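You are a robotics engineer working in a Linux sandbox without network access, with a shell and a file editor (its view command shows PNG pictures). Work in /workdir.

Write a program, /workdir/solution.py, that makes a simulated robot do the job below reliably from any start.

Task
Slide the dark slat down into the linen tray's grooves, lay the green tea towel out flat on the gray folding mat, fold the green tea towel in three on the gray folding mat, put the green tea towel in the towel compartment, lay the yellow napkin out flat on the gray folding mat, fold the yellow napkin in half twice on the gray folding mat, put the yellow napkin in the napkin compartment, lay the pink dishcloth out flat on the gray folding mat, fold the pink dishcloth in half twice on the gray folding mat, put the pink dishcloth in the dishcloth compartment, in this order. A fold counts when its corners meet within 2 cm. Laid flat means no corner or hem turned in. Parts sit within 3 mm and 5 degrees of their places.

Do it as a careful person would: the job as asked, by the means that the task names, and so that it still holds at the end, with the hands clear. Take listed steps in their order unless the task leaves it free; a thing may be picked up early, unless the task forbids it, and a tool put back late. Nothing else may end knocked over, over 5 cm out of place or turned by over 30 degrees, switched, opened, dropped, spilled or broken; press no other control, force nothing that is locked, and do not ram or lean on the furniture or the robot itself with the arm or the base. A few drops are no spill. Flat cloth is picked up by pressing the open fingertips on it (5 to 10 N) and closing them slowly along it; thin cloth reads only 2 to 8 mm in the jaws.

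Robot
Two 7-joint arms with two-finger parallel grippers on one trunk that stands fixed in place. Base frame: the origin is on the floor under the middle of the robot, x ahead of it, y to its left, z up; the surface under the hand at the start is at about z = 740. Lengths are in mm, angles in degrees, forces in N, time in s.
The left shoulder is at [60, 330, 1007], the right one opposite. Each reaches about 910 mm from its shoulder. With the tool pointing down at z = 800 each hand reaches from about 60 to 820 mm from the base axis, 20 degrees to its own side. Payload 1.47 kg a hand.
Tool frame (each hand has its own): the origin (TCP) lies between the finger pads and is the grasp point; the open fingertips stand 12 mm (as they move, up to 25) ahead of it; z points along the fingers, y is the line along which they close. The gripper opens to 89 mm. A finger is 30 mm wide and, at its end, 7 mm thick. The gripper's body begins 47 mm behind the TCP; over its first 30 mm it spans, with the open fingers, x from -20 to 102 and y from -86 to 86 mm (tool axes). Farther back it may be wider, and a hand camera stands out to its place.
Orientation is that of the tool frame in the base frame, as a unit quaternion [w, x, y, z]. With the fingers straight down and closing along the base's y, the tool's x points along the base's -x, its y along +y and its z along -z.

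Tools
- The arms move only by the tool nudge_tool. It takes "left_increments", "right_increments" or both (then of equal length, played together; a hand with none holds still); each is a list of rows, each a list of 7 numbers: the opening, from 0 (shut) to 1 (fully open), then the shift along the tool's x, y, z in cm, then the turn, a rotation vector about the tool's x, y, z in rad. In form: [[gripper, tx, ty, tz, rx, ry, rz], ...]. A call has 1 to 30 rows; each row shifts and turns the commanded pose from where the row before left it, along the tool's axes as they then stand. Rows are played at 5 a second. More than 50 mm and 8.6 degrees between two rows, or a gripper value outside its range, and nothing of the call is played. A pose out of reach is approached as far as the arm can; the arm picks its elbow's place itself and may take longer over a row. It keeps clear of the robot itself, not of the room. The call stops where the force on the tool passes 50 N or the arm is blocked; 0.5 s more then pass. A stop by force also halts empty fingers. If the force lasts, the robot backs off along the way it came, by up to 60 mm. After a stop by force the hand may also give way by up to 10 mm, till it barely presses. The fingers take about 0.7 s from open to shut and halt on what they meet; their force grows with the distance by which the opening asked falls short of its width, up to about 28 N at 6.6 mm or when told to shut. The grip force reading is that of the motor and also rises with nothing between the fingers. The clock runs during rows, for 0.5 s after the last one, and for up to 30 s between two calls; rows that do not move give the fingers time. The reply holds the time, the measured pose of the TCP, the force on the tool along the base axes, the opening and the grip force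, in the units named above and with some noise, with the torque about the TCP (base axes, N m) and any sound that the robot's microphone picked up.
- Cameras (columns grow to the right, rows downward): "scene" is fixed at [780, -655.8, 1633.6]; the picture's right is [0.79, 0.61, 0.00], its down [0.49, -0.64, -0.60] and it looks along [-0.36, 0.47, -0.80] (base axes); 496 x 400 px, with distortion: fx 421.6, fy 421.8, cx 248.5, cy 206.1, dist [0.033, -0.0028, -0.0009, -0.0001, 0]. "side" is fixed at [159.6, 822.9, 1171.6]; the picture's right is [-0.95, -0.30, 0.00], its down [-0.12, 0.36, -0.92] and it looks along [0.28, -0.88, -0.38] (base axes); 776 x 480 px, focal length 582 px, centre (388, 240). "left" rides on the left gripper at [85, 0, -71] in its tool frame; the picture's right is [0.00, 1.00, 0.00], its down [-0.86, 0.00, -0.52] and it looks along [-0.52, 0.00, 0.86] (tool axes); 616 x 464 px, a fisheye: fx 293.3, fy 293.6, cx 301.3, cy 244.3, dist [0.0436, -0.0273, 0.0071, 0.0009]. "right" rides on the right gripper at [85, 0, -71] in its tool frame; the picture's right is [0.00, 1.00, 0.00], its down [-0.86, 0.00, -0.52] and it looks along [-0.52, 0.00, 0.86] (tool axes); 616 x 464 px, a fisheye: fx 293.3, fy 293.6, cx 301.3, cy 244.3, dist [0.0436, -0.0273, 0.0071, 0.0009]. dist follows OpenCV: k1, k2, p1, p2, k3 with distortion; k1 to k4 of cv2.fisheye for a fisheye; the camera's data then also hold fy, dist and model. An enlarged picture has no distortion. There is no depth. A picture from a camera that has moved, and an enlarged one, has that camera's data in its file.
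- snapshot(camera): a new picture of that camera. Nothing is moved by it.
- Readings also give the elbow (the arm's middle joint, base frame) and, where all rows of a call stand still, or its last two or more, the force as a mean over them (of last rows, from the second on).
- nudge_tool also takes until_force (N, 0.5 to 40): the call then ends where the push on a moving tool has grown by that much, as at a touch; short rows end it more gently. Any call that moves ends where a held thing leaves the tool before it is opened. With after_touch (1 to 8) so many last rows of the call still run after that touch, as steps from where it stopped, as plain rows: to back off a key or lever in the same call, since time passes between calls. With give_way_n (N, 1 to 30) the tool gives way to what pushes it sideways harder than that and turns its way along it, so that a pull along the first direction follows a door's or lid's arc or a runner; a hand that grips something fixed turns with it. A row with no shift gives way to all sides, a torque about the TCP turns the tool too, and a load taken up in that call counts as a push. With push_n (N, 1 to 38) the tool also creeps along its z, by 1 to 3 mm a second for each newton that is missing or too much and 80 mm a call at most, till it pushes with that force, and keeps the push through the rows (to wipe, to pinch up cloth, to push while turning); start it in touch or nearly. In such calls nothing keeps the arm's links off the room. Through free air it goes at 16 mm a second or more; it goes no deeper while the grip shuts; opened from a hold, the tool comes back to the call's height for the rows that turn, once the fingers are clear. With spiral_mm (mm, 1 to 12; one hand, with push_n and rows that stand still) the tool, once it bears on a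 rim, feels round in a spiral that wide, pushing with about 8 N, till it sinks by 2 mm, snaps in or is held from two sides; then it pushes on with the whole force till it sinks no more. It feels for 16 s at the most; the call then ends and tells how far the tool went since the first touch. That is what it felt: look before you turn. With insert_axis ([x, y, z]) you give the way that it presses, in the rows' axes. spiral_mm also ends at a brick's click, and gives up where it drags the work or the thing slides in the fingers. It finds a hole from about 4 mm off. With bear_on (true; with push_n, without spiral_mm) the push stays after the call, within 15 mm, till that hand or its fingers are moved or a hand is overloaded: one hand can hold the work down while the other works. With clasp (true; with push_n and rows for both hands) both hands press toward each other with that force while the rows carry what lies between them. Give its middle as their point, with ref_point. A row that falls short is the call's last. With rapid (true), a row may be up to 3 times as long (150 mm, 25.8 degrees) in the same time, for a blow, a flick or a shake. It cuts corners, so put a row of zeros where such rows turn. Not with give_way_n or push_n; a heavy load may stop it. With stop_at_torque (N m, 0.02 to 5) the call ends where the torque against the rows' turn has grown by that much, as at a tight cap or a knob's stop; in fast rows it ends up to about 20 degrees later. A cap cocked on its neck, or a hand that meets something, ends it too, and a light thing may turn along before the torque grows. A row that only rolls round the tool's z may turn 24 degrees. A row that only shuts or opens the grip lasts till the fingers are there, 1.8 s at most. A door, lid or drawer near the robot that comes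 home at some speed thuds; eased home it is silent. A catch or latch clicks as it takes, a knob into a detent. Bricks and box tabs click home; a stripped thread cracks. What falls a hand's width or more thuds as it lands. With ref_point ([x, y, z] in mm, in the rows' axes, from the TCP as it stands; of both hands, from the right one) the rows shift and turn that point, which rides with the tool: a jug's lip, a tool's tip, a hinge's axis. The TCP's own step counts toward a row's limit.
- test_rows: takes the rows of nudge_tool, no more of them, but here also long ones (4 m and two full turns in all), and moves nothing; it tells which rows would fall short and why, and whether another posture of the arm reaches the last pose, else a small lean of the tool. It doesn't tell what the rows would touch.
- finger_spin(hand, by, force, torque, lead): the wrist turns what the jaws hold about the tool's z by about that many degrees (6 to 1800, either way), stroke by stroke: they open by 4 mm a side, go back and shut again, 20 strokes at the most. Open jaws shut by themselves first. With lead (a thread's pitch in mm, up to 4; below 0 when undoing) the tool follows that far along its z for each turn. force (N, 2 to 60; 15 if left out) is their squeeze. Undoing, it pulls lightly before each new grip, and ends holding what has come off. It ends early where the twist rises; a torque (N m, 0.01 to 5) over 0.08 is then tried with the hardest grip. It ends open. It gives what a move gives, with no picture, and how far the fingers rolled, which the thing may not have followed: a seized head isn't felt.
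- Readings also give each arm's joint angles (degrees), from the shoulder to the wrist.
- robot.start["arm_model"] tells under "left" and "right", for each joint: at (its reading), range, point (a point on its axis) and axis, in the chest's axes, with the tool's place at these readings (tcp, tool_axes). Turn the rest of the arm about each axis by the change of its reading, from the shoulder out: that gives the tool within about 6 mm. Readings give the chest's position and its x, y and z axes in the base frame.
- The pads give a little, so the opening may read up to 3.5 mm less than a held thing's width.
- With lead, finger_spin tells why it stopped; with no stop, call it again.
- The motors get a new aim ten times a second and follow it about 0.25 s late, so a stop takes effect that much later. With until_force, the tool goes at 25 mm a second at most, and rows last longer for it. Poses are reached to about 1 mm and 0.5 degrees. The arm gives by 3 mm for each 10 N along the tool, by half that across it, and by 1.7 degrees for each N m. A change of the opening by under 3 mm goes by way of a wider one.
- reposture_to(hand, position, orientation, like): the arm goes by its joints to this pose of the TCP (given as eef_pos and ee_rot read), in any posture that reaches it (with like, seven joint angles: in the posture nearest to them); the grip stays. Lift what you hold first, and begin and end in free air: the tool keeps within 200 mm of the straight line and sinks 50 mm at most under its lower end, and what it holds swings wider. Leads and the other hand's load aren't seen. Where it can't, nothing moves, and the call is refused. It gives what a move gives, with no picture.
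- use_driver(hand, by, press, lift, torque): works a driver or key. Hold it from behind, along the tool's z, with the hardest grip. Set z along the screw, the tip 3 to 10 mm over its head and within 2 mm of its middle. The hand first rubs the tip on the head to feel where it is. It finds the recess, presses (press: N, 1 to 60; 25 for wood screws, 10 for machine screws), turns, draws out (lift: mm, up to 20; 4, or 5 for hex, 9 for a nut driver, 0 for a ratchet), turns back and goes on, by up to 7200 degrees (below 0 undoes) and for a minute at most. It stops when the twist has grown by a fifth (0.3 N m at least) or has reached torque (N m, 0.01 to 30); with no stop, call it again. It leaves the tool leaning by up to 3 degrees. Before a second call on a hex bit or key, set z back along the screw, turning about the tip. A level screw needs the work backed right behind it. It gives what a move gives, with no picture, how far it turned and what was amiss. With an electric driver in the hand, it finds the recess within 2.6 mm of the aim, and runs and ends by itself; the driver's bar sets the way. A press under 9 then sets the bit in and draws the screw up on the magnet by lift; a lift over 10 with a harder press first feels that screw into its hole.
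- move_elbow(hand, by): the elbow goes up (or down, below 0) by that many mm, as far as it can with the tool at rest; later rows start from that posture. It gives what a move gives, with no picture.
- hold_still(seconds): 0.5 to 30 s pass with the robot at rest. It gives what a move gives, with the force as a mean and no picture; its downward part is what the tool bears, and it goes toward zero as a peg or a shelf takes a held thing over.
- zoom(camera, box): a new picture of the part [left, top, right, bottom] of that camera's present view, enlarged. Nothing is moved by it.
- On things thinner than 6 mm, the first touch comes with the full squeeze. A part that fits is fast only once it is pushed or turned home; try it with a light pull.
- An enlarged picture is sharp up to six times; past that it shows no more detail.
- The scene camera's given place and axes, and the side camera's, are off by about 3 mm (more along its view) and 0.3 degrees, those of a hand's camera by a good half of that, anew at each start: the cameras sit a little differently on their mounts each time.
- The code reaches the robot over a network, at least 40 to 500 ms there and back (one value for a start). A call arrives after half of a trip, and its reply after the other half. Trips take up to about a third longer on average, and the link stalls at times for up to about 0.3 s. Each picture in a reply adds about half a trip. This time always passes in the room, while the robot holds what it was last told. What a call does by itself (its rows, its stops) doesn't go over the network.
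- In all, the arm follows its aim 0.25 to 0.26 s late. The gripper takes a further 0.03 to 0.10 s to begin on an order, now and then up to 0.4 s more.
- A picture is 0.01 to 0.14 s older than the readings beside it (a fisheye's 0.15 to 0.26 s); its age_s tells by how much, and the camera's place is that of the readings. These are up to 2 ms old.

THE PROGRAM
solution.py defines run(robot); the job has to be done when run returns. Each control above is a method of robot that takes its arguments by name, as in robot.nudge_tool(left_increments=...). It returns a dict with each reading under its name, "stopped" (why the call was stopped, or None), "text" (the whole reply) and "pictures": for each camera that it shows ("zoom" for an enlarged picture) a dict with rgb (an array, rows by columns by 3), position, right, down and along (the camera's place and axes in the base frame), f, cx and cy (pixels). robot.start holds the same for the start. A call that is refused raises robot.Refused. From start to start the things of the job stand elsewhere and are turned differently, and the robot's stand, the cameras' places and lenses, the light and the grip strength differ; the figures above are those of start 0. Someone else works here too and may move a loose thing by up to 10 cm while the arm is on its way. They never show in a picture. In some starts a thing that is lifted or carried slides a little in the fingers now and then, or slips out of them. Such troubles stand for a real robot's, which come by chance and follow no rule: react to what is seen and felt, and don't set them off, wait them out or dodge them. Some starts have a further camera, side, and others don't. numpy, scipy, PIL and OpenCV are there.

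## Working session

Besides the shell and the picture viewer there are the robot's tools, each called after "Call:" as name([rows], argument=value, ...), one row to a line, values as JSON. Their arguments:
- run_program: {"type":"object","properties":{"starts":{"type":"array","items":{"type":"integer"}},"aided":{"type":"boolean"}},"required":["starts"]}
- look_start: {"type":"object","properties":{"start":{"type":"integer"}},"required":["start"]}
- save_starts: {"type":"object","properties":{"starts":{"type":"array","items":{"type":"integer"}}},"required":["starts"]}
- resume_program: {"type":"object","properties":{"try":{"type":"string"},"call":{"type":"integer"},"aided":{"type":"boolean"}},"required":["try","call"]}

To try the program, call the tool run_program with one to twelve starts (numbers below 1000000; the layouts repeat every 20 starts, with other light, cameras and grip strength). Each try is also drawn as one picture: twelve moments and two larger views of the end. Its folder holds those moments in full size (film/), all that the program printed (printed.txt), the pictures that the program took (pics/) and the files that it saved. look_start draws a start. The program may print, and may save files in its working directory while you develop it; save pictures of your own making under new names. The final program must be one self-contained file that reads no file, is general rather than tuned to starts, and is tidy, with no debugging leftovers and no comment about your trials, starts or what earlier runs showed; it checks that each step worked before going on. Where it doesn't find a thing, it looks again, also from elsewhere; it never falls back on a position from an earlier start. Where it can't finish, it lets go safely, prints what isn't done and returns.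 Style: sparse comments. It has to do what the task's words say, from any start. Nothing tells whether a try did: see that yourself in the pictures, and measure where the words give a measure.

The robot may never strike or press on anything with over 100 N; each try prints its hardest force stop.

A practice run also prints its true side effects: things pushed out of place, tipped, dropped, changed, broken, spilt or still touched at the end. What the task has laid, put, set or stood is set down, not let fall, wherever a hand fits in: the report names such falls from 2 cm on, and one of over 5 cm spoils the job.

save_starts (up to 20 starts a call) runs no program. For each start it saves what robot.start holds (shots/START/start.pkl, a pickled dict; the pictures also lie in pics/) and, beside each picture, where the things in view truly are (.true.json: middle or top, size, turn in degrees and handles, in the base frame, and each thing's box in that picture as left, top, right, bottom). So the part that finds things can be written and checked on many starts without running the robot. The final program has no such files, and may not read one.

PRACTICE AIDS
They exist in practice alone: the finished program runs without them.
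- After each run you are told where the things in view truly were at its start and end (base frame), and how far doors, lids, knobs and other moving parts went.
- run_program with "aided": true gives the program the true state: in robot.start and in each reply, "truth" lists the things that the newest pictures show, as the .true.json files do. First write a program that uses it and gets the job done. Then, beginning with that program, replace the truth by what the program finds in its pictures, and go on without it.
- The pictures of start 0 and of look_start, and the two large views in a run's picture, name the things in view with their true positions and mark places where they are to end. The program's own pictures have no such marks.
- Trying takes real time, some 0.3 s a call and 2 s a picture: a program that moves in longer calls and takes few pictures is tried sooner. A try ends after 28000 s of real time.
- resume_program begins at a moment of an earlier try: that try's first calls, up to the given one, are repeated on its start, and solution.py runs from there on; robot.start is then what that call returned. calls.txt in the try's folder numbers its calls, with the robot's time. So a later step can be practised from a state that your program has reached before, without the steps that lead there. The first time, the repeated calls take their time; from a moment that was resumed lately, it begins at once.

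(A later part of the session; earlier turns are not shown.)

```bash
cd /workdir && cat dev/p7_cloth.py
```

```text
class Stage(NamedTuple):
    """A step, and the size that it leaves, across and along the mat, with how far each may be under and over."""
    step: object
    deep: tuple
    wide: tuple


class Cloth:
    """One cloth's way from its heap over the mat into its compartment."""
    FLAP, SWEEP = 12.0, 10.0  # cloth left outside a pinch on a hem, and the inward sweep that turns it out
    PLEAT, HEM = 36.0, 15.0  # cloth gathered along a hem, and how far from the hem
    BITE, DRAG = 48.0, 8.0  # cloth gathered across a layered edge, and how far letting go draws it on

    def __init__(self, bench, name):
        self.bench, self.rig, self.mat, self.name = bench, bench.rig, bench.mat, name
        self.fingers = Fingers(bench)
        self.length, self.width = CLOTHS[name]
        self.oblong = self.length > self.width
        self.middle = float(np.clip(self.mat.local([self.mat.xy[0], 0.0])[1], -90, 90))  # where both arms reach alike
        self.stages = self.stages_for(self.width, self.length)
        self.place = None  # where to look for it
        self.let_go = None  # where the two hands last let go of it
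        self.areas = []  # what it covered before each lay with two hands since it was last trailed
        self.mends = 0  # lays that left it nearly flat
        self.tried = []  # corners that were wiped since the last lay

    def stages_for(self, deep, wide):
        """Layers that miss each other make the outline larger than a true fold's; a pleat only makes it smaller."""
        if self.oblong:
            return [Stage(self.fold_in_three, (deep, -17, 18), (wide / 3, -17, 10)),
                    Stage(self.stow, (wide / 3, -19, 15), (deep, -26, 18))]
        half = (deep + wide) / 4
        return [Stage(self.halve, (2 * half, -17, 16), (half, -17, 9)),
                Stage(self.quarter, (half, -34, 29), (half, -27, 23)),
                Stage(self.iron, (half, -34, 29), (half, -27, 23)),
                Stage(self.iron2, (half, -34, 29), (half, -27, 23)),  # DEV
                Stage(self.stow, (half, -46, 33), (half, -39, 35))]

    def put_away(self):
        """Works till the cloth lies folded in its compartment; every step is checked and redone if need be."""
        expected, setbacks = [0], 0
        for _ in range(80):
            try:
                shape = self.look()
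                done = next((n for n in expected if self.has_reached(shape, n)), None)
                log("STATE", self.name, done, round(self.rig.last["time_s"]))  # DEV
                if done == len(self.stages):
                    self.save("STOWED")  # DEV
                    return True
                if done is not None or len(expected) > 1: self.close_up(shape)  # DEV
                if self.rig.last["time_s"] > DEV_LIMIT: break  # DEV
                expected = [done or 0, 0] if (done or 0) < 2 else [0]
                if done is None:
                    expected = [0]  # DEV
                    self.flatten(shape)
                else:
                    if done == 0:
                        sides = self.sides(shape)
                        self.stages = self.stages_for(sides[:2].mean(), sides[2:].mean())
                    self.mends, self.areas, self.tried, self.let_go = 0, [], [], None
                    self.stages[done].step(shape)
                    expected.insert(0, done + 1)
                setbacks = 0
            except Setback as e:
                log("SETBACK", e); print(round(self.rig.last["time_s"]), self.name, str(e)[:70])  # DEV
                self.put_down()
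                setbacks += 1
                if setbacks == 6:
                    break
        return False

    def look(self):
        bench, rig = self.bench, self.rig
        for attempt in range(4):
            if self.place is None:
                bench.overview(attempt)
                masks = [(plan.cloth_mask(self.name), plan) for plan in bench.plans]
                mask, plan = max(masks, key=lambda m: m[0].sum())
                if not mask.any():
                    continue
                self.place = plan.place(ndimage.center_of_mass(mask))
            hand = "left" if self.place[1] > 60 else "right"
            rig.travel({hand: bench.above(hand, self.place), OTHER[hand]: bench.parked(OTHER[hand])}, rest=1)
            view = bench.view(hand)
            for h in HANDS:
                rig.tidy_arm(h)
            plan = Plan(view, self.place + [30, 0], (460, 680), MAT_Z + 2)
            mask = plan.cloth_mask(self.name)
            self.shot = plan, hand, view[0]  # DEV
            if not mask.any():
                self.place = None
                continue
            shape = Shape(plan, mask)
            log("LOOK", self.name, "area", shape.area, shape.whole, shape.quad.lengths.round(), "misfit %.1f" % shape.quad.misfit, shape.quad.gaps[:, 0].round(), shape.quad.centre.round(), "yaw %.0f" % wrap(bearing(shape.quad.sides[0]), 90))  # DEV
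            if shape.whole and dist(shape.centre, self.place) < 190 or attempt > 1:
                bench.recheck_tray(view)
                return shape
            self.place = shape.centre
        raise Setback("the cloth is not in sight")

    def sides(self, shape):
        """The lengths of the outline's two sides across the mat and of its two sides along it."""
        c = shape.quad.facing(self.mat.yaw)
        return np.linalg.norm(c[[0, 1, 0, 2]] - c[[3, 2, 1, 3]], axis=1)

    def is_full(self, shape):
        excess = self.sides(shape) - np.repeat([self.width, self.length], 2)
        scale = np.clip(max(excess[:2].mean(), excess[2:].mean()), -3, 3)
        return excess.min() > scale - 9 and excess.max() < 15 and shape.area > 0.92 * self.length * self.width

    def has_reached(self, shape, stage):
        """Whether the cloth lies as it should after so many steps; none is flat."""
        quad = shape.quad
        if not stage:
            allowed = 10 + max(self.mends - 2, 0) ** 2 / 2
            allowed += 4  # DEV
            return self.is_full(shape) and max(quad.misfit, quad.ears.max()) < allowed \
                and self.mat.covers(quad.corners, 10).all()
        size, under, over = np.repeat(self.stages[stage - 1][1:], 2, axis=0).T
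        excess = self.sides(shape) - size
        log("EXCESS", stage, excess.round(1))  # DEV
        if stage == len(self.stages):
            placed = self.bench.compartment(self.name).covers(shape.line, 4).all()
        else:
            placed = self.mat.covers(quad.corners, 16).all()
        return placed and quad.misfit < (16 if stage == 1 else 30) and (under < excess).all() and (excess < over).all()

    def put_down(self):
        """Lays on the mat whatever still hangs from a hand, and frees the hands."""
        rig = self.rig
        self.let_go = None
        holding = [h for h in HANDS if rig.aim[h].w < 1 and rig.width(h) > 0.6 and rig.aim[h].z > RIM_Z + 15]
        try:
            if holding:
                return self.trail_from(max(holding, key=lambda h: rig.aim[h].x))
        except Setback:
            for h in holding:
                rig.move({h: rig.aim[h].but(xy=self.mat.xy, z=MAT_Z + 60)} if rig.width(h) > 0.6 else {h: rig.aim[h]})
        self.bench.withdraw()

    # Laying flat

    def flatten(self, shape):
        self.place = self.mat.xy
        share, ear, corner = shape.area / (self.length * self.width), *max(zip(shape.quad.ears, shape.quad.corners.tolist()))
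        tries = sum(dist(corner, before) < 60 for before in self.tried)
        if self.is_full(shape) and 10 <= ear < 38 and tries < 2:
            self.tried.append(corner)
            return self.turn_out(shape, np.array(corner), ear)
        self.mends += share > 0.88
        stuck = len(self.areas) > 1 and share < min(1.05 * max(self.areas[-2:]), 0.8) \
            and self.areas[-1] < 1.05 * self.areas[-2]
        pair = None
        if not stuck and self.mat.covers(shape.centre, 20):
            pair = self.best_pair(shape, [*self.pair_options(shape, share), *self.side_options(shape, share)])
        self.let_go, self.tried, self.areas = None, [], self.areas + [share] if pair else []
        self.lay_by_pair(*pair) if pair else self.drag(shape)

    def turn_out(self, shape, corner, ear):
        """Wipes a corner outward, in case its tip lies on top."""
        inward = heading(self.mat.yaw + 45 + 90 * math.floor((bearing(shape.centre - corner) - self.mat.yaw) / 90))
        reach = min(2 * ear + 22, 84)
        hold = easiest([Hold({hand: corner + inward * reach}, bearing(-inward)) for hand in HANDS], [])
        self.save("wipe %.0f" % ear, hold.spots.values())  # DEV
        (hand, grip), = hold.grips(0).items()
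        self.fingers.wipe(hand, grip, -inward, reach)

    def finger_room(self, shape, pose):
        """How far the open fingers stay from everything but this cloth."""
        ridge = heading(pose.yaw)
        prints = np.array([pose.xy + ridge * a + perp(ridge) * b * (pose.w / 2 + 8)
                           for a in (-15, 0, 15) for b in (-1, 0, 1)])
        if self.bench.tray.covers(pose.xy):
            return 10.0 if any(box.covers(prints, -7).all() for box in self.bench.compartments()) else -50.0
        return min(shape.plan.sample(shape.room, prints).min(), 5 - self.bench.overlap(pose))

    def drag(self, shape):
        """Picks the cloth up by its best corner and trails it onto the mat."""
        spots = [(0.25 + t.squareness, t.at + t.inward * (18 + self.FLAP), -t.inward) for t in shape.tips]
        for i in range(0, len(shape.line), 40):
            out = -perp(unit(shape.line[(i + 12) % len(shape.line)] - shape.line[i - 12]))
            spots.append((0.0, shape.line[i] - out * 28, out))
        options = []
        for (worth, spot, out), hand in itertools.product(spots, HANDS):
            hold = Hold({hand: spot}, bearing(out))
            strain = hold.suit([])
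            if strain < math.inf and self.mat.local(spot)[0] > -155:
                crowded = max(8 - self.finger_room(shape, hold.grips(36)[hand]), 0)
                options.append((worth - strain / 100 - crowded / 8 + SIDE[hand] * (spot[1] - self.mat.xy[1]) / 2000, hold))
        if not options:
            raise Setback("the cloth is out of reach")
        hold = max(options, key=lambda option: option[0])[1]
        self.save("drag", hold.spots.values())  # DEV
        self.fingers.pinch(hold.grips(36))
        self.rig.go(hold.poses(hold.centre, MAT_Z + 0.6 * math.hypot(self.length, self.width), hold.way))
        self.trail(hold)

    def trail_from(self, hand):
        """Lets go with the other hand and trails the cloth with this one."""
        rig, other = self.rig, OTHER[hand]
        rig.go({other: rig.aim[other].but(w=40, up=3)}, rest=2)
        rig.travel({other: self.bench.parked(other, 190).but(up=70)})
        hold = Hold({hand: rig.aim[hand].xy}, self.mat.yaw - 90 * SIDE[hand])
        hold.base[hand] = rig.aim[hand].yaw - hold.line
        self.trail(hold)

    def trail(self, hold):
        hand = hold.hands[0]
        way, hang = self.mat.yaw - 90 * SIDE[hand], math.hypot(self.length, self.width) - 30
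        end = self.mat.xy + heading(way) * min(hang / 2 - 15, 205)
        start = end - heading(way) * (hang + (10 if self.oblong else 50))
        hold.steer(start, end, way)
        self.place = self.mat.xy
        self.rig.travel({OTHER[hand]: self.bench.parked(OTHER[hand], 150)})
        self.lay(hold, self.entry(hold, start, way, hang), end, way)
        self.fingers.smooth_open({hand: heading(way)}, 44)

    def spot_at(self, tip, toward):
        """Where and along which bearing to pinch a tip whose hem should run that way."""
        k = int(np.argmax(np.dot(tip.edges, toward)))
        edge = tip.edges[k]
        if tip.squareness > 0.3 and edge @ toward > 0.85:
            return tip.at + edge * (self.PLEAT / 2 + self.FLAP) + perp(edge) * (1 - 2 * k) * self.HEM, bearing(edge)
        return tip.at + unit(tip.inward + 0.5 * toward) * (24 + self.FLAP), bearing(toward)

    def held_before(self, spots):
        return self.let_go is not None and all(np.linalg.norm(self.let_go - s, axis=1).min() < 55 for s in spots)

    def pair_options(self, shape, share):
        """Pairs of pinches: worth, spots, bearings to close along and, if they seem to span a hem, its outer side."""
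        diagonal = math.hypot(self.length, self.width)
        for a, b in itertools.permutations(shape.tips, 2):
            chord, span = unit(b.at - a.at), dist(a.at, b.at)
            spots, along = zip(self.spot_at(a, chord), self.spot_at(b, -chord))
            again = self.held_before(spots)
            k, short = int(np.argmax(np.dot(a.edges, chord))), 1 - span / self.length
            skew = wrap(bearing(a.edges[k]) - bearing(chord))
            fit = math.exp(-(short / (0.2 if short > 0 else 0.09)) ** 2 - (skew / 24) ** 2)
            mate = b.squareness * (np.dot(b.edges, -chord).max() > 0.85)
            out, worth = perp(chord) * (2 * k - 1), a.squareness * fit * (1.4 + 0.8 * mate) * (0.25 if again else 1)
            if self.oblong and worth > 0.2 and share < 0.8:
                worth *= np.clip(0.35 + 3.5 * shape.weave(a.at, b.at, -out), 0.3, 1.3)
            yield worth, spots, along, bearing(out)
            if span > 0.68 * diagonal and not again:
                # Off the diagonal, so that a square's other two corners do not come to lie on each other.
                k = int(np.argmax(a.runs))
                aside = 0 if self.oblong or a.squareness < 0.3 else min(a.runs[k] - 10, 75)
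                if aside > 35:
                    spots = a.at + a.edges[k] * aside + perp(a.edges[k]) * (1 - 2 * k) * 20, spots[1]
                yield 0.2 + 0.35 * span / diagonal + 0.1 * a.squareness + aside / 1000, spots, along, None

    def side_options(self, shape, share):
        """Pairs of pinches at the ends of the long sides of a cloth that is nearly flat."""
        for corner, side, gaps in zip(shape.quad.corners, shape.quad.sides, shape.quad.gaps):
            along, inward = unit(side), perp(unit(side))
            hem = (shape.line[np.abs((shape.line - corner) @ inward - self.HEM) < 8] - corner) @ along
            if share > 0.78 and len(hem) and abs(np.ptp(hem) - self.length + 15) < 35 and np.median(gaps) < 6:
                inset = self.PLEAT / 2 + self.FLAP
                spots = [corner + inward * self.HEM + along * end for end in (hem.min() + inset, hem.max() - inset)]
                worth = (1.1 - min(gaps.max(), 40) / 150) * (0.4 if self.held_before(spots) else 1)
                yield worth, spots, [bearing(along)] * 2, bearing(-inward)

    def best_pair(self, shape, options):
        best, choice = 0.25, None
        for worth, spots, along, out in sorted(options, key=lambda option: -option[0])[:8]:
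            if worth < best or self.mat.local(spots)[:, 0].min() < -150 or dist(*spots) < 145:
                continue
            for hold in Hold.pairs(spots, out or 0.0, along):
                hold = hold if out is not None else Hold(hold.spots, hold.line - 90, dict(zip(HANDS, [hold.line] * 2)))
                way = self.mat.yaw + 90 + hold.flip
                value = worth - hold.suit([(centre, way) for centre in self.course(hold, way, out is not None)]) / 200
                if value > best and min(self.finger_room(shape, p) for p in hold.grips(self.PLEAT).values()) > -12:
                    best, choice = value, (hold, way, out is not None)
        if choice: self.save("%.1f %d %s" % (best, choice[1], "hem" if choice[2] else "diag"), choice[0].spots.values())  # DEV
        return choice

    def course(self, hold, way, hem):
        """Where the held line starts and ends when the cloth is laid across the mat."""
        half, front = MAT_SIZE[0] / 2, self.width / 2 - self.HEM if hem else 85
        x, y = 4 if self.oblong else -3, np.clip(MAT_SIZE[1] / 2 - hold.gap / 2 - 55, 0, 60)
        if abs(wrap(way - self.mat.yaw)) < 90:
            return self.mat.at(-half - 40, y)[:2], self.mat.at(x + front, y)[:2]
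        return self.mat.at(half + 39, y)[:2], self.mat.at(x - front, y)[:2]

    def stretch(self, hold, centre, z, way, limit):
        """Moves the hands apart till the cloth between them is taut."""
        taut = self.rig.move(hold.poses(centre, z, way, gap=max(limit, hold.gap + 20)), step=6, until_force=2.5)
        hold.gap = dist(self.rig.aim["left"].xy, self.rig.aim["right"].xy) - 3
        log("STRETCH", round(hold.gap), bool(taut), self.rig.width("left"), self.rig.width("right"))  # DEV
        self.fingers.check(HANDS)

    def lay_by_pair(self, hold, way, hem):
        """Lifts the cloth by two points, stretches it and draws it across the mat."""
        rig, grips = self.rig, hold.grips(self.PLEAT)
        roomy = hold.gap > 168 + 22 * abs(heading(hold.line)[0])
        self.fingers.pinch(grips, pushes={h: hold.inward(h, p) for h, p in grips.items()} if roomy else None)
        hold.gap = dist(rig.aim["left"].xy, rig.aim["right"].xy) - 4
        z, centre = MAT_Z + self.width, self.mat.at(-6, np.clip(self.mat.local(hold.centre)[1], 0, 60))[:2]
        rig.go(track(hold.poses(hold.centre, MAT_Z + 70, hold.way), hold.poses(centre, z, way)))
        self.fingers.check(HANDS)
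        self.stretch(hold, centre, z, way, math.hypot(self.length, self.width) - 60)
        if hold.gap > self.length - 2 * self.FLAP - 36:
            hem, way, hold.flip = False, self.mat.yaw, -90
        start, end = self.course(hold, way, hem)
        ahead, hang = heading(way), self.width - 25
        at = lambda centre, height, **how: hold.poses(centre, MAT_Z + height, way, **how)
        if ahead @ self.mat.axes[:2, 0] > 0:
            entry = at(start, hang + 25, lean=-25 * ahead), at(start, hang - 35, lean=-25 * ahead)
        else:
            entry = at(start, hang + 60), at(start + ahead * 15, hang - 10)
        self.lay(hold, entry, end, way, self.SWEEP)
        self.let_go = np.array([rig.aim[h].xy for h in HANDS])
        self.spread(hold, 1 + 2 * self.SWEEP / (self.PLEAT + 6))

    def spread(self, hold, stroke=1.0, layers=1):
        """Lets go of a hem with both hands, wiping it outward."""
        self.fingers.smooth_open({h: -stroke * hold.inward(h, self.rig.aim[h]) for h in HANDS}, self.PLEAT + 6, layers)

    def entry(self, hold, start, way, hang):
        """Two stages that bring the low end of hanging cloth down on the mat, trailing."""
        return (hold.poses(start, MAT_Z + hang + 22, way),
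                hold.poses(start + heading(way) * min(70, hang / 2), MAT_Z + hang - min(30, hang / 6), way))

    def lay(self, hold, entry, end, way, sweep=0.0):
        """Draws hanging cloth down onto the mat, its low end first; a last sweep inward turns the corners out."""
        self.rig.go(entry[0], rest=1)
        self.fingers.check(hold.hands)
        low = lambda height, gap: {h: p.but(up=sag(p))
                                   for h, p in hold.poses(end, MAT_Z + height, way, gap, level=True).items()}
        last = [low(9 + sweep, None), low(5, hold.gap - 2 * sweep)] if sweep else [low(7, None)]
        self.rig.go(track(entry[1], hold.poses(end - heading(way) * 35, MAT_Z + 30 + sweep, way), *last),
                    step=[35, 40, 20, 7])

    # Folding and stowing

    def take_crease(self, shape, way, share, ridge, goals):
        """Pinches both ends of the line that lies that share of the cloth from its back; the front stays put."""
        c = shape.quad.facing(way)
        a, b = c[3] + (c[0] - c[3]) * share, c[2] + (c[1] - c[2]) * share
        along = unit(b - a)
        self.save("crease", [a, b])  # DEV
        hold = easiest(Hold.pairs([a + along * 20, b - along * 20], bearing(-perp(along))), goals)
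        self.fingers.pinch(hold.grips(ridge, -1.5), pushes={h: heading(hold.way) for h in HANDS}, force=10)
        hold.centre = hold.centre + heading(hold.way) * ridge / 2
        return hold

    def drop_crease(self, way, layers):
        self.let_go = np.array([self.rig.aim[h].xy for h in HANDS])
        self.fingers.tip_over(HANDS, way, layers)

    def fold_in_three(self, shape):
        """Carries the line a third from the back to the front edge; the cloth falls into three layers."""
        way, ridge = self.mat.yaw + 90, 44.0
        c = shape.quad.facing(way)
        front, rise = (c[0] + c[1]) / 2, self.sides(shape)[2:].mean() / 3 - ridge / 2
        hold = self.take_crease(shape, way, 1 / 3, ridge, [(front, way)])
        at = lambda on, up: hold.poses(hold.centre + heading(hold.way) * on, MAT_Z + up, hold.way)
        self.rig.go(track(at(18, 55), at(rise - 22, rise), at(rise + 8, rise + 2)), rest=1)
        self.fingers.check(HANDS)
        self.rig.go(track(at(1.5 * rise, 0.8 * rise), at(1.83 * rise, 0.4 * rise), at(2 * rise - 5, 8)), step=25, rest=1)
        self.drop_crease(hold.way, 3)

    def halve(self, shape):
        """Lifts the cloth by its middle line, so that the halves hang together, and lays it down again."""
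        way, ridge = self.mat.yaw + 90, 56.0
        hang = (self.length - ridge) / 2
        end = self.mat.at(7, self.middle + 8)[:2] + heading(way) * (hang - self.length / 4)
        start = end - heading(way) * (hang + 60)
        hold = self.take_crease(shape, self.mat.yaw, 0.5, ridge, [(start, way), (end, way)])
        at = lambda back, height, lean: hold.poses(end - heading(way) * back, MAT_Z + height, way, lean=-lean * heading(way))
        self.rig.go(hold.poses(hold.centre - heading(hold.way) * ridge / 2, MAT_Z + self.length / 2 + 10, hold.way))
        entry = self.entry(hold, start, way, hang)
        self.rig.go(entry[0], rest=1)
        self.fingers.check(HANDS)
        self.rig.go(track(entry[1], at(35, 28, 20), at(0, 9, 30)), step=[35, 40, 15], rest=1)
        self.drop_crease(way, 2)

    def take_edge(self, shape, hands, layers, goal):
        """Shoves the near edge into a ridge, which catches every layer; gives the hold and the length that is left."""
        aside = 44 * (len(hands) - 1)
        edge, out, length = shape.edge(self.mat.yaw + 180, aside + 16)
        room = min(self.mat.room(edge + perp(out) * k * (aside + 15), out) for k in (1, -1))
        opening = self.BITE + float(np.clip(room - 9, -8, 5))
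        spots = [edge - out * (self.BITE - opening / 2) + perp(out) * k * aside for k in (1, -1)]
        hold = easiest(Hold.pairs(spots, bearing(out)) if aside else [Hold({hands[0]: spots[0]}, bearing(out))], [goal])
        self.save("edge %.0f" % room, hold.spots.values())  # DEV
        self.fingers.pinch(hold.grips(opening, 2.0 + layers), layers, {h: -out for h in hands}, 7.5 if aside else 9)
        hold.centre = edge - out * self.BITE
        return hold, length - self.BITE

    def peel(self, hold, hang, top):
        """Two stages that lift a held edge back over the cloth till it hangs."""
        over = hold.centre - heading(hold.way) * (0.75 * hang - self.BITE / 2)
        return hold.poses(over, MAT_Z + 0.8 * hang + 20, hold.way), hold.poses(over, top, hold.way)

    def quarter(self, shape):
        """Folds the strip's near end over to its far end, short of it by what the fingers have gathered."""
        c = shape.quad.facing(self.mat.yaw)
        far, back = (c[0] + c[1]) / 2, bearing(perp(c[1] - c[0]))
        hold, _ = self.take_edge(shape, HANDS[-VAR["hands"]:], 2, (far, back))
        pull = heading(back) * max(self.bench.overlap(Pose(*far, MAT_Z, back + 90)) + 12, 0)
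        start, end = hold.centre + pull, far + pull + heading(back) * (self.BITE + 3)
        arc = [hold.poses(start + (end - start) * (1 - math.cos(t * math.pi)) / 2,
                          MAT_Z + 9 + 4 * t + 0.45 * dist(start, end) * math.sin(t * math.pi),
                          hold.way + t * wrap(back - hold.way), level=True) for t in np.linspace(0, 1, 9)]
        self.rig.go(track(*arc), step=25, rest=1)
        self.fingers.check(hold.hands)
        self.place = end
        self.fingers.tip_over(hold.hands, back + 180, 4, VAR["on"])

    def iron(self, shape):
        """Wipes the hem that the fingers have kinked down onto the far edge."""
        c = shape.quad.facing(self.mat.yaw)
        way = -perp(unit(c[1] - c[0]))
        self.save("iron")  # DEV
        for share in (0.5,) if self.tried else (0.83, 0.17):
            spot = c[0] + (c[1] - c[0]) * share - way * 64
            hold = easiest([Hold({"right": spot}, bearing(way))], [])
            self.fingers.wipe("right", hold.grips(0, -VAR["lean"])["right"], way, 68, 4)

    def iron2(self, shape):  # DEV
        self.tried = [0]; self.iron(shape); self.tried = []  # DEV

    def stow(self, shape):
        """Takes the folded cloth by its near edge and draws it over the rim into its compartment."""
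        box = self.bench.compartment(self.name)
        hand = "left" if box.xy[1] > 60 else "right"
        if self.oblong:
            way, wall, layers, lean = box.yaw + 90, box.size[1] / 2, 3, 35
        else:
            way, wall, layers, lean = box.yaw, box.size[0] / 2, 4, 22
        hold, hang = self.take_edge(shape, [hand], layers, (box.xy, way))
        ahead, top = heading(way), RIM_Z + hang + 25
        at = lambda along, z, lean=0.0: hold.poses(box.xy + ahead * along, z, way, lean=lean * ahead)
        start, end = -wall - WALL - 8, (hang - self.BITE - self.DRAG) / 2
        self.rig.go(track(*self.peel(hold, hang, top), at(start, top)), rest=1)
        self.fingers.check(hold.hands)
        self.place = box.xy
        self.rig.go(track(at(start, top - 48), at(start + 0.65 * hang, RIM_Z + 0.6 * hang - 10),
                          at(end - 30, RIM_Z + 14, lean / 2), at(end, TRAY_FLOOR + 12, lean)), step=25, rest=1)
        self.fingers.roll_out([hand], way, 26, 12)

    def save(self, text, spots=()):  # DEV
        plan = self.shot[0]; im = np.clip(plan.rgb, 0, 255).astype(np.uint8)[:, :, ::-1].copy()  # DEV
        for q in spots: cv2.circle(im, tuple(int(v) for v in plan.cell(q)[::-1]), 7, (0, 0, 255), 2)  # DEV
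        cv2.putText(im, "%d %s" % (len(SAVED), text), (5, 50), 0, 1.4, (255, 0, 0), 3)  # DEV
        cv2.imwrite("top%02d.jpg" % len(SAVED), im); log("SAVE", len(SAVED), text); SAVED.append(text)  # DEV
        if text == "STOWED": self.close_up(None)  # DEV

    def close_up(self, shape):  # DEV
        if shape is not None and shape.area > 0.65 * self.length * self.width: return  # DEV
        at = self.place if shape is None else shape.centre; u, v = project(self.shot[2], [*at, 745]); r = 125 if self.oblong or shape is not None and shape.area > 0.35 * self.length * self.width else 70  # DEV
        z = self.rig.robot.zoom(camera=self.shot[1], box=[int(max(u - r, 0)), int(max(v - r, 0)), int(min(u + r, 615)), int(min(v + r, 463))])["pictures"]["zoom"]  # DEV
        cv2.imwrite("near%02d_%s.jpg" % (len(SAVED), "end" if shape is None else "fold"), z["rgb"][:, :, ::-1])  # DEV

    def film(self, text, new=False):  # DEV
        if new: self.frames = []  # DEV
        col = []  # DEV
        for h in HANDS:  # DEV
            z = self.rig.robot.zoom(camera=h, box=[121, 120, 481, 390])["pictures"]["zoom"]["rgb"][:, :, ::-1]  # DEV
            z = cv2.resize(np.clip(z * (170 / np.percentile(z.max(2), 85)), 0, 255).astype(np.uint8), (400, 300), interpolation=cv2.INTER_AREA)  # DEV
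            cv2.putText(z, "%s %s w%.1f" % (h[0], text, self.rig.width(h)), (4, 16), 0, 0.55, (0, 255, 255), 1); col.append(z)  # DEV
        self.frames.append(np.vstack(col)); cv2.imwrite("film%02d.jpg" % len(SAVED), np.hstack(self.frames))  # DEV
```

```bash
cd /workdir && cat dev/p1_rig.py dev/p2_see.py
```

```text
import itertools
import math
from typing import NamedTuple

import cv2
import numpy as np
from scipy import ndimage, optimize
from scipy.spatial.transform import Rotation

HANDS = ("left", "right")
SIDE = {"left": 1, "right": -1}
OTHER = {"left": "right", "right": "left"}
SHOULDER = {"left": np.array([60.0, 330.0, 1007.0]), "right": np.array([60.0, -330.0, 1007.0])}
FULL_OPEN = 89.0
TIP = 24.3  # shut fingertips ahead of the TCP
TABLE_Z = 740.0
MAT_Z = 743.0
TRAY_FLOOR = 746.0
RIM_Z = 782.0
MAT_SIZE = (290.0, 500.0, 3.0)
TRAY_SIZE = (192.0, 714.0, 42.0)
SLAT_SIZE = (174.0, 8.0, 50.0)
WALL = 8.0
CLOTHS = {"green": (416.0, 270.0), "yellow": (260.0, 260.0), "pink": (256.0, 256.0)}


def unit(v):
    v = np.asarray(v, float)
    return v / (np.linalg.norm(v) + 1e-12)


def heading(degrees):
    return np.array([math.cos(math.radians(degrees)), math.sin(math.radians(degrees))])


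def bearing(v):
    return math.degrees(math.atan2(v[1], v[0]))


def perp(v):
    return np.array([-v[1], v[0]])


def dist(a, b):
    return float(np.linalg.norm(np.subtract(a, b)))


def wrap(degrees, period=360.0):
    return (degrees + period / 2) % period - period / 2


def tip_lead(width):
    """How much farther the fingertips stand out at this opening than when shut."""
    return math.sqrt(55.0 ** 2 - (width / 2 - 9.0) ** 2) - 54.26


class Pose(NamedTuple):
    """Place of the shut fingertips, turn about the vertical, lean of the fingers, opening."""
    x: float
    y: float
    z: float
    yaw: float
    lx: float = 0.0
    ly: float = 0.0
    w: float = 0.0

    @property
    def xy(self):
        return np.array([self.x, self.y])

    @property
    def lean(self):
        return np.array([self.lx, self.ly])

    def but(self, xy=None, lean=None, up=0.0, **fields):
        if xy is not None:
            fields.update(x=xy[0], y=xy[1])
        if lean is not None:
            fields.update(lx=lean[0], ly=lean[1])
        fields["z"] = fields.get("z", self.z) + up
        return self._replace(**fields)

    def frame(self):
        c, s = heading(self.yaw)
        axes = cv2.Rodrigues(np.radians([self.ly, -self.lx, 0.0]))[0] @ [[-c, -s, 0], [-s, c, 0], [0, 0, -1]]
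        return np.array(self[:3]) - TIP * axes[:, 2], axes


def pose_of(tcp, axes, width, near_yaw):
    z = axes[:, 2]
    lean = unit(z[:2]) * math.degrees(math.acos(np.clip(-z[2], -1, 1)))
    upright = Rotation.from_rotvec([-lean[1], lean[0], 0.0], degrees=True).as_matrix() @ axes
    yaw = near_yaw + wrap(bearing(-upright[:, 0]) - near_yaw)
    return Pose(*(tcp + TIP * z), yaw, *lean, width)


def stretch_of(hand, pose):
    """Distance from the shoulder to the wrist at this pose."""
    tcp, axes = pose.frame()
    z = axes[:, 2]
    flange = tcp - 247.0 * z - SHOULDER[hand]
    along = flange @ z
    return math.hypot(along, np.linalg.norm(flange - along * z) - 76.0)


def reaching(hand, pose, axis=None):
    """The pose, leaning (only along axis, if given) so that the arm is neither overstretched nor doubled up."""
    away = unit(pose.xy - SHOULDER[hand][:2])
    if axis is not None:
        away = axis * np.sign(axis @ away)
    for _ in range(24):
        stretch = stretch_of(hand, pose)
        if stretch > 632:
            pose = pose.but(lean=pose.lean + 2 * away)
        elif stretch < 238 and pose.lean @ away > -23:
            pose = pose.but(lean=pose.lean - 2 * away)
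        else:
            break
    return pose


def wrist_turn(hand, xy, yaw):
    """Roughly how far the last joint is from its middle, with the fingers pointing down."""
    return yaw - SIDE[hand] * 180.0 - bearing(np.subtract(xy, SHOULDER[hand][:2]))


class Setback(Exception):
    """A step went wrong in a way that a new look and a new try may mend."""


class Rig:
    """Moves the hands through waypoints and keeps their commanded poses."""

    def __init__(self, robot):
        self.robot = robot
        self.last = robot.start
        self.aim = {}
        for h in HANDS:
            yaw = SIDE[h] * self.last[h + "_joint angles"][6] - wrist_turn(h, self.last[h + "_eef_pos"][:2], 0.0)
            self.aim[h] = Pose(0, 0, 0, yaw, w=self.width(h))
            self.aim[h] = self.measured(h)

    def width(self, hand):
        return self.last[hand + "_width"]

    def force(self, hand):
        return np.array(self.last.get(hand + "_mean force", self.last[hand + "_force"]), float)

    def measured(self, hand):
        w, x, y, z = self.last[hand + "_ee_rot"]
        return pose_of(np.array(self.last[hand + "_eef_pos"], float),
                       Rotation.from_quat([x, y, z, w]).as_matrix(), self.aim[hand].w, self.aim[hand].yaw)

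    def plan(self, paths, step, turn, least):
        """Cuts the waypoints into poses, one a row, in step for both hands."""
        chain = {h: [self.aim[h]] for h in paths}
        for i in range(max(map(len, paths.values()))):
            ends = {h: (np.array(chain[h][-1], float), np.array(p[min(i, len(p) - 1)], float))
                    for h, p in paths.items()}
            pace = step[i] if isinstance(step, (list, tuple)) else step
            count = least
            for a, b in ends.values():
                swing = abs(b[3] - a[3]) + dist(a[4:6], b[4:6])
                shift = dist(a[:3], b[:3]) + TIP * math.radians(dist(a[4:6], b[4:6]))
                count = max(count, math.ceil(shift / pace), math.ceil(swing / turn))
            for h, (a, b) in ends.items():
                chain[h] += [Pose(*(a + (b - a) * k / count)) for k in range(1, count + 1)]
        return chain

    @staticmethod
    def rows(chain):
        frames = [p.frame() for p in chain]
        return [[float(np.clip(p.w / FULL_OPEN, 0, 1)), *(r0.T @ (p1 - p0) / 10).tolist(),
                 *Rotation.from_matrix(r0.T @ r1).as_rotvec().tolist()]
                for p, (p0, r0), (p1, r1) in zip(chain[1:], frames, frames[1:])]

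    def move(self, paths, step=45.0, turn=8.0, least=1, rest=0, **options):
        """Plays waypoints (a pose or a list for each hand); gives the reason if it ended early."""
        paths = {h: [reaching(h, q) for q in ([p] if isinstance(p, Pose) else p)] for h, p in paths.items()}
        chain = {h: c + c[-1:] * rest for h, c in self.plan(paths, step, turn, least).items()}
        for first in range(0, len(next(iter(chain.values()))) - 1, 30):
            part = {h: c[first:first + 31] for h, c in chain.items()}
            self.last = self.robot.nudge_tool(**{h + "_increments": self.rows(c) for h, c in part.items()}, **options)
            why = self.last["stopped"]
            self.aim.update({h: c[-1] for h, c in part.items()})
            if not why and self.astray(part):
                self.trace(part, "astray")  # DEV
                self.last = self.robot.hold_still(seconds=0.6)
                if self.astray(part):
                    self.trace(part, "astray")  # DEV
                    self.aim.update({h: self.measured(h) for h in part if np.linalg.norm(self.force(h)) < 6})
                    return "a hand could not get to its place"
            self.trace(part, why)  # DEV
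            if why:
                for h, c in part.items():
                    self.aim[h] = self.on_path(h, c) if "row's line" in why else self.measured(h)
                return why
        return None

    def on_path(self, hand, chain):
        steps = np.linspace(np.array(chain[:-1], float), np.array(chain[1:], float), 30).reshape(-1, 7)
        return Pose(*steps[np.argmin(np.linalg.norm(steps[:, :3] - self.measured(hand)[:3], axis=1))])

    def astray(self, hands):
        return any(dist(self.measured(h)[:3], self.aim[h][:3]) > 14
                   or abs(self.measured(h).yaw - self.aim[h].yaw) > 6 for h in hands)

    def tidy_arm(self, hand):
        """Brings an elbow that has swung far round back to the top."""
        if abs(self.last[hand + "_joint angles"][2]) < 42:
            return
        p = self.aim[hand]
        tcp, axes = p.frame()
        x, y, z, w = Rotation.from_matrix(axes).as_quat()
        like = [-SIDE[hand] * bearing(p.xy - SHOULDER[hand][:2]), -20, 0, 130, 0, 70,
                SIDE[hand] * wrist_turn(hand, p.xy, p.yaw)]
        try:
            self.last = self.robot.reposture_to(hand=hand, position=tcp.tolist(), orientation=[w, x, y, z], like=like)
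        except self.robot.Refused as e:
            log("REFUSED", e)  # DEV
            return
        self.trace({hand: [p]}, "reposture")  # DEV
        if self.astray([hand]):
            self.aim[hand] = self.measured(hand)

    def go(self, paths, **how):
        why = self.move(paths, **how)
        if why:
            raise Setback(why)

    def reach(self, hand, pose, step):
        """An exact move through free air: what the arm falls short is made up."""
        for _ in range(3):
            self.go({hand: pose}, step=step, rest=1)
            self.aim[hand] = pose.but(**dict(zip("xyz", self.measured(hand))))
            if dist(self.aim[hand][:3], pose[:3]) < 0.9:
                break

    def travel(self, paths, rest=0):
        """A quick move of empty hands through free air."""
        self.go(paths, step=70.0, turn=20.0, rest=rest, rapid=True)
        for h in paths if rest else ():
            aim, seen = np.array(self.aim[h]), np.array(self.measured(h))
            if dist(aim[:3], seen[:3]) > 2.5 or dist(aim[3:6], seen[3:6]) > 0.7:
                self.aim[h] = Pose(*(aim + 0.8 * (seen - aim)))

    def snapshot(self, camera):
        return self.robot.snapshot(camera=camera)["pictures"][camera]

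    def trace(self, part, why):  # DEV
        r = self.last  # DEV
        out = []  # DEV
        for h, c in part.items():  # DEV
            m = self.measured(h)  # DEV
            out.append("%s %s err %s F %s w %.1f q %s" % (h[0], np.round(c[-1]).astype(int).tolist(), np.round(np.subtract(m[:4], c[-1][:4]), 1).tolist(), self.force(h).round(1).tolist(), self.width(h), np.round(r[h + "_joint angles"]).astype(int).tolist()))  # DEV
        log("  %.1f n%d" % (r["time_s"], len(c) - 1), " | ".join(out), (why or "") and "STOP " + why + " // " + " / ".join(l for l in r["text"].split("\n") if not l.startswith(("left_", "right_", "chest", "time"))))  # DEV


def log(*a):  # DEV
    LOG.write(" ".join(str(x) for x in a) + "\n"); LOG.flush()  # DEV
LOG = open("log.txt", "w")  # DEV


def project(picture, points):
    """Pixels of a hand camera's fisheye picture at which these points show."""
    d = np.asarray(points, float) - picture["position"]
    x, y, z = d @ picture["right"], d @ picture["down"], d @ picture["along"]
    r = np.hypot(x, y) + 1e-9
    t = np.arctan2(r, z)
    scale = t * (1 + sum(k * np.minimum(t, 1.3) ** (2 * i + 2) for i, k in enumerate(picture["dist"]))) / r
    return np.stack([picture["f"] * x * scale + picture["cx"], picture["fy"] * y * scale + picture["cy"]], -1)


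def clear_part(picture, width):
    """The pixels of a hand camera that neither the gripper nor the lens's rim hides."""
    rows, cols = picture["rgb"].shape[:2]
    v, u = np.mgrid[:rows, :cols]
    u, v = np.abs(u - picture["cx"]), v - picture["cy"]
    gap = 1.25 * width
    finger = (v > 22 + 0.2 * width) & (u > gap - 12 - 0.3 * np.clip(v - 40, 0, 60)) & (u < gap + 45 + 0.9 * (v - 22))
    return (~finger & (v < 150) & (np.hypot(u, v) < 318)).astype(np.uint8)


class Plan:
    """A picture laid out on a level plane, rows along x and columns along y."""

    def __init__(self, view, centre, size, z, res=1.0):
        picture, clear, white = view
        self.origin, self.res, self.z = np.subtract(centre[:2], np.divide(size, 2)), res, z
        self.eye = np.array(picture["position"], float)
        rows, cols = (math.ceil(side / res / 4) for side in size)
        coarse = np.moveaxis(np.mgrid[:rows, :cols], 0, -1) * 4 + 1.5
        points = np.dstack([self.place(coarse), np.full((rows, cols), z)])
        uv = cv2.resize(project(picture, points).astype(np.float32), (cols * 4, rows * 4))
        self.rgb = cv2.remap(picture["rgb"], uv, None, cv2.INTER_CUBIC).astype(np.float32) / white
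        self.seen = cv2.remap(clear, uv, None, cv2.INTER_NEAREST) > 0
        level = np.log(cv2.GaussianBlur(self.rgb, (0, 0), 0.8) + 4)
        self.red, self.blue = level[..., 0] - level[..., 1], level[..., 2] - level[..., 1]
        self.light = np.exp(level[..., 1]) - 4

    def place(self, cells):
        return self.origin + np.asarray(cells, float) * self.res

    def cell(self, points):
        return (np.asarray(points, float) - self.origin) / self.res

    def sample(self, layer, points):
        cells = np.moveaxis(self.cell(points), -1, 0)
        return ndimage.map_coordinates(np.asarray(layer, np.float32), cells, order=1)

    def grid(self):
        return self.place(np.moveaxis(np.mgrid[:self.seen.shape[0], :self.seen.shape[1]], 0, -1))

    def colour(self, name):
        """Pixels surely of that colour, and pixels that may be."""
        r, b = self.red, self.blue
        if name == "green":
            sure, maybe = (r < -0.15) & (b < -0.15), r + 0.45 * b < -0.085
            maybe &= r < 0.035
        elif name == "yellow":
            sure, maybe = (b < -0.75) & (r < -0.36 * b), (b < -0.38) & (r < -0.42 * b)
        else:
            sure, maybe = (r > 0.25) & (b > -0.15), (r + 0.5 * b > 0.09) & (b > -0.2)
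        return sure & self.seen & (self.light > 12), maybe & self.seen

    def likeness(self, name):
        """From -1 to 1, how much each cell looks like that thing; 0 where it may be hidden."""
        r, b = self.red, self.blue
        dark_wood = np.minimum(r + 0.55 * b - 0.105, -0.08 - b) / 0.04
        cloth = np.any([self.colour(c)[0] for c in CLOTHS], axis=0)
        if name == "slat":
            level, hidden = dark_wood, (self.light < 22) & (np.hypot(r, b) < 0.2)
        elif name == "tray":
            level, hidden = np.minimum(r - 0.17, -0.33 - b) / 0.08, cloth | (dark_wood > 0.6)
        else:
            level, hidden = np.minimum(b + 0.055, 0.1 - np.abs(r)) / 0.04, cloth
        return np.clip(level, -1, 1) * (self.seen & ~hidden)

    def patches(self, name, least):
        """The places of the cells of each patch of at least that area that looks like the thing."""
        mask = cv2.GaussianBlur(self.likeness(name).astype(np.float32), (0, 0), 1.2 / self.res) > 0.15
        labels, count = ndimage.label(mask)
        sizes = np.bincount(labels.ravel())[1:] * self.res ** 2
        return [self.place(np.argwhere(labels == i + 1)) for i in np.argsort(-sizes) if sizes[i] >= least]

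    def shadow(self, points):
        """Where points in space show on the plane."""
        d = np.asarray(points, float) - self.eye
        return self.eye[:2] + d[..., :2] * (self.z - self.eye[2]) / np.minimum(d[..., 2:], -5.0)

    def cloth_mask(self, name):
        sure, maybe = self.colour(name)
        disc = lambda mm: cv2.getStructuringElement(cv2.MORPH_ELLIPSE, (int(mm / self.res) | 1,) * 2)
        sure = cv2.morphologyEx(sure.astype(np.uint8), cv2.MORPH_OPEN, disc(3))
        mask = ((maybe & (cv2.dilate(sure, disc(33)) > 0)) | (sure > 0)).astype(np.uint8)
        mask = cv2.morphologyEx(cv2.morphologyEx(mask, cv2.MORPH_CLOSE, disc(5)), cv2.MORPH_OPEN, disc(3))
        labels, count = ndimage.label(mask)
        if not count:
            return mask > 0
        weight = ndimage.sum(sure, labels, range(1, count + 1))
        return ndimage.binary_fill_holes(labels == 1 + np.argmax(weight)) & (weight.max() * self.res ** 2 > 300)


class Tip(NamedTuple):
    """A point of a cloth's outline, with the directions and straight lengths of its two edges."""
    at: np.ndarray
    angle: float
    inward: np.ndarray
    edges: tuple
    runs: tuple
    index: int

    @property
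    def squareness(self):
        """From 0 to 1, how much it looks like a free corner of the cloth."""
        return math.exp(-((self.angle - 90) / 22) ** 2) * min(1, min(self.runs) / 50)


class Shape:
    """A cloth's outline as seen from above, a point every millimetre."""

    def __init__(self, plan, mask):
        self.plan, self.mask = plan, mask
        self.area = mask.sum() * plan.res ** 2
        self.centre = plan.place(ndimage.center_of_mass(mask))
        self.whole = bool(plan.seen[ndimage.binary_dilation(mask, iterations=3)].all()
                          and not (mask[[0, -1]].any() or mask[:, [0, -1]].any()))
        line = max(cv2.findContours(mask.astype(np.uint8), cv2.RETR_EXTERNAL, cv2.CHAIN_APPROX_NONE)[0], key=len)
        line = ndimage.gaussian_filter1d(plan.place(line[:, 0, ::-1]), 1.5, axis=0, mode="wrap")
        if cv2.contourArea(line.astype(np.float32), True) < 0:
            line = line[::-1]
        line = np.vstack([line, line[:1]])
        along = np.r_[0, np.cumsum(np.linalg.norm(np.diff(line, axis=0), axis=1))]
        self.line = np.stack([np.interp(np.arange(int(along[-1])), along, line[:, i]) for i in (0, 1)], 1)
        self.tips, self.quad = self.find_tips(), Quad(self.line)
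        other = ((plan.red > 0.16) | (plan.red < -0.1)) & plan.seen & ~ndimage.binary_dilation(mask, iterations=4)
        self.room = ndimage.distance_transform_edt(~ndimage.binary_opening(other, iterations=2)) * plan.res
        level = cv2.GaussianBlur(np.log(plan.light + 4), (0, 0), 1.0)
        self.slope = np.gradient(level) * ndimage.binary_erosion(mask, iterations=5)

    def weave(self, a, b, inward):
        """Up to 1, how well the pattern follows the line from a to b, on its inner side and in its worse half."""
        points = np.linspace(a, b, 120)[:, None] + np.arange(10, 50, 2)[:, None] * inward
        slope = self.plan.sample(self.slope[0], points) + 1j * self.plan.sample(self.slope[1], points)
        turned = (np.abs(slope) * np.exp(4j * (np.angle(slope) - math.radians(bearing(b - a))))).reshape(2, -1)
        return float((turned.real.sum(1) / (np.abs(turned).sum(1) + 1e-9)).min())

    def edge(self, way, aside):
        """The outermost reach of the middle of the side that faces that way, its direction and the length behind it."""
        c = self.quad.facing(way)
        out, middle = -perp(unit(c[1] - c[0])), (c[0] + c[1]) / 2
        near = self.line[np.abs((self.line - middle) @ perp(out)) < aside]
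        return middle + out * ((near - middle) @ out).max(), out, (dist(c[0], c[3]) + dist(c[1], c[2])) / 2

    def span(self, first, last):
        way = 1 if last >= first else -1
        return self.line[np.arange(first, last + way, way) % len(self.line)]

    def run(self, index, way):
        """How far the outline goes on nearly straight."""
        for length in range(20, len(self.line) // 2, 5):
            part = self.span(index + 3 * way, index + length * way)
            if np.abs((part - part[0]) @ perp(unit(part[-1] - part[0]))).max() > 2.5 + 0.035 * length:
                break
        return length - 5

    def find_tips(self):
        ahead, back = np.roll(self.line, -16, 0) - self.line, np.roll(self.line, 16, 0) - self.line
        cross = ahead[:, 0] * back[:, 1] - ahead[:, 1] * back[:, 0]
        angle = np.degrees(np.arctan2(cross, (ahead * back).sum(1))) % 360
        tips = []
        for i in np.flatnonzero((angle == ndimage.minimum_filter1d(angle, 31, mode="wrap")) & (angle < 150)):
            runs = self.run(i, 1), self.run(i, -1)
            lines = []
            for way, length in zip((1, -1), runs):
                part = self.span(i + 4 * way, i + min(length, 45) * way)
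                axis = np.linalg.svd(part - part.mean(0))[2][0]
                lines.append((part.mean(0), axis * np.sign(axis @ (part[-1] - part[0]))))
            (p, a), (q, b) = lines
            at = p + a * ((q - p) @ perp(b)) / (a @ perp(b) + 1e-9)
            at = self.line[i] + unit(at - self.line[i]) * min(dist(at, self.line[i]), 4.0)
            opening = (bearing(b) - bearing(a)) % 360
            tips.append(Tip(at, opening, heading(bearing(a) + opening / 2), (a, b), runs, int(i)))
        return tips


def white_of(picture):
    """The camera's colour cast, from the mat: the bluest of the large gray areas in view."""
    rgb = cv2.blur(picture["rgb"], (5, 5))[:280:3, 100:-100:3].reshape(-1, 3).astype(float) + 4
    tint = np.log(rgb[:, [0, 2]] / rgb[:, [1]])
    tint = tint[(np.linalg.norm(tint, axis=1) < 0.28) & (rgb[:, 1] > 40) & (rgb[:, 1] < 135)]
    if len(tint) < 200:
        return np.ones(3, np.float32)
    centre = np.median(tint[np.argsort(tint[:, 0] - 2 * tint[:, 1])[:max(200, len(tint) // 4)]], axis=0)
    for _ in range(3):
        centre = np.median(tint[np.linalg.norm(tint - centre, axis=1) < 0.04], axis=0)
    return np.exp([centre[0], 0.0, centre[1]]).astype(np.float32)


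class Quad:
    """The four straight sides that fit an outline best, corners counter-clockwise."""

    def __init__(self, line):
        self.corners = cv2.boxPoints(cv2.minAreaRect(line.astype(np.float32))).astype(float)
        if cv2.contourArea(self.corners.astype(np.float32), True) < 0:
            self.corners = self.corners[::-1]
        for band in (30, 14, 8):
            sides = []
            for a, b in zip(self.corners, np.roll(self.corners, -1, 0)):
                along, across = (line - a) @ unit(b - a) / dist(a, b), (line - a) @ perp(unit(b - a))
                part = line[(along > 0.08) & (along < 0.92) & (np.abs(across) < band)]
                part = part if len(part) > 20 else np.array([a, b])
                sides.append((part.mean(0), np.linalg.svd(part - part.mean(0), full_matrices=False)[2][0]))
            self.corners = np.array([p + a * ((q - p) @ perp(b)) / (a @ perp(b) + 1e-9)
                                     for (p, a), (q, b) in zip(np.roll(np.array(sides), 1, 0), sides)])
        self.centre = self.corners.mean(0)
        self.sides = np.roll(self.corners, -1, 0) - self.corners
        self.lengths = np.linalg.norm(self.sides, axis=1)
        rim = np.linspace(self.corners, self.corners + self.sides, 40, axis=1)
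        self.gaps = np.linalg.norm(rim[:, :, None] - line[::2], axis=3).min(2)  # from along each side to the outline
        self.ears = self.gaps[:, 0].copy()  # how much each corner lacks, going by its gap or its blunt tip
        for k in range(4):
            inward = unit(unit(self.sides[k]) - unit(self.sides[k - 1]))
            depth = line @ inward
            self.ears[k] = max(self.ears[k], np.ptp(line[depth < depth.min() + 4] @ perp(inward)) / 2 - 0.5)
        self.misfit = float(self.gaps.max())

    def facing(self, way):
        """Corners (front right, front left, back left, back right) seen along that bearing."""
        first = int(np.argmax(self.sides @ heading(way + 90) / self.lengths))
        return np.roll(self.corners, -first, 0)


CORNERS = np.array(list(itertools.product((-0.5, 0.5), repeat=3)))
EDGES = np.array([(i, i | bit) for i in range(8) for bit in (1, 2, 4) if not i & bit])


class Box(NamedTuple):
    """A block in space; the columns of `axes` are its own x, y and z."""
    centre: np.ndarray
    axes: np.ndarray
    size: tuple

    @classmethod
    def level(cls, xy, foot, yaw, size):
        return cls(np.array([*xy, foot + size[2] / 2]), Rotation.from_euler("z", yaw, degrees=True).as_matrix(), size)

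    @property
    def xy(self):
        return self.centre[:2]

    @property
    def yaw(self):
        return bearing(self.axes[:, 0])

    def at(self, x=0.0, y=0.0, z=0.0):
        return self.centre + self.axes @ [x, y, z]

    def local(self, xy):
        return (np.asarray(xy, float) - self.xy) @ self.axes[:2, :2]

    def covers(self, xy, margin=0.0):
        return (np.abs(self.local(xy)) < np.array(self.size[:2]) / 2 + margin).all(-1)

    def room(self, xy, way):
        """How far it is from a place on the block to its edge, going that way."""
        local, way = self.local(xy), way @ self.axes[:2, :2]
        k = int(np.argmax(np.abs(way)))
        return self.size[k] / 2 - local[k] * np.sign(way[k])

    def corners(self):
        return self.centre + (CORNERS * self.size) @ self.axes.T

    def moved(self, step):
        """Shifted (mm) and turned (degrees) along and about its own axes."""
        turn = cv2.Rodrigues(np.radians(np.asarray(step[3:], float)))[0]
        return Box(self.at(*step[:3]), self.axes @ turn, self.size)

    def summed(self, plan, sums):
        """The sum of a layer over the block's silhouette, from the layer's running sums along its rows."""
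        a, b = plan.cell(plan.shadow(self.corners()))[EDGES.T]
        first, last = min(a[:, 0].min(), b[:, 0].min()), max(a[:, 0].max(), b[:, 0].max())
        rows = first + (last - first) * np.linspace(0.004, 0.996, 125)
        t = (rows[:, None] - a[:, 0]) / (b[:, 0] - a[:, 0] + 1e-9)
        cols, on = a[:, 1] + t * (b[:, 1] - a[:, 1]) + 0.5, (t >= 0) & (t <= 1)
        ends = np.r_[np.where(on, cols, 1e6).min(1), np.where(on, cols, -1e6).max(1)]
        value = ndimage.map_coordinates(sums, [np.r_[rows, rows] + 1, ends], order=1, mode="nearest")
        return (value[125:] - value[:125]).mean() * (last - first) * plan.res ** 2

    def fitted(self, plans, name, spread, rounds=2):
        """The nearby pose whose silhouettes match best, and how well, from 0 to 1; `spread` frees the six moves."""
        running = lambda layer: np.cumsum(np.pad(layer, 1), axis=1, dtype=np.float32)
        layers = [p.likeness(name) for p in plans]
        sums, free, box = [running(layer) for layer in layers], np.diag(spread)[np.flatnonzero(spread)], self
        score = lambda b, tables=sums: sum(b.summed(p, t) for p, t in zip(plans, tables))
        for k in range(rounds):
            simplex = np.vstack([np.zeros(len(free)), np.eye(len(free))]) * (-0.4) ** k
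            best = optimize.minimize(lambda x: -score(box.moved(x @ free)), simplex[0], method="Nelder-Mead",
                                     bounds=[(-6, 6)] * len(free),
                                     options=dict(initial_simplex=simplex, xatol=0.01, fatol=0.5, maxfev=400))
            box = box.moved(best.x @ free)
        wider = box._replace(size=tuple(s + 10 for s in box.size))
        alike, seen = [running(layer > 0) for layer in layers], [running(layer != 0) for layer in layers]
        inside = score(box, alike)
        return box, inside / max(score(wider, alike) + score(box, seen) - inside, 0.3 * box.size[0] * box.size[1])
```

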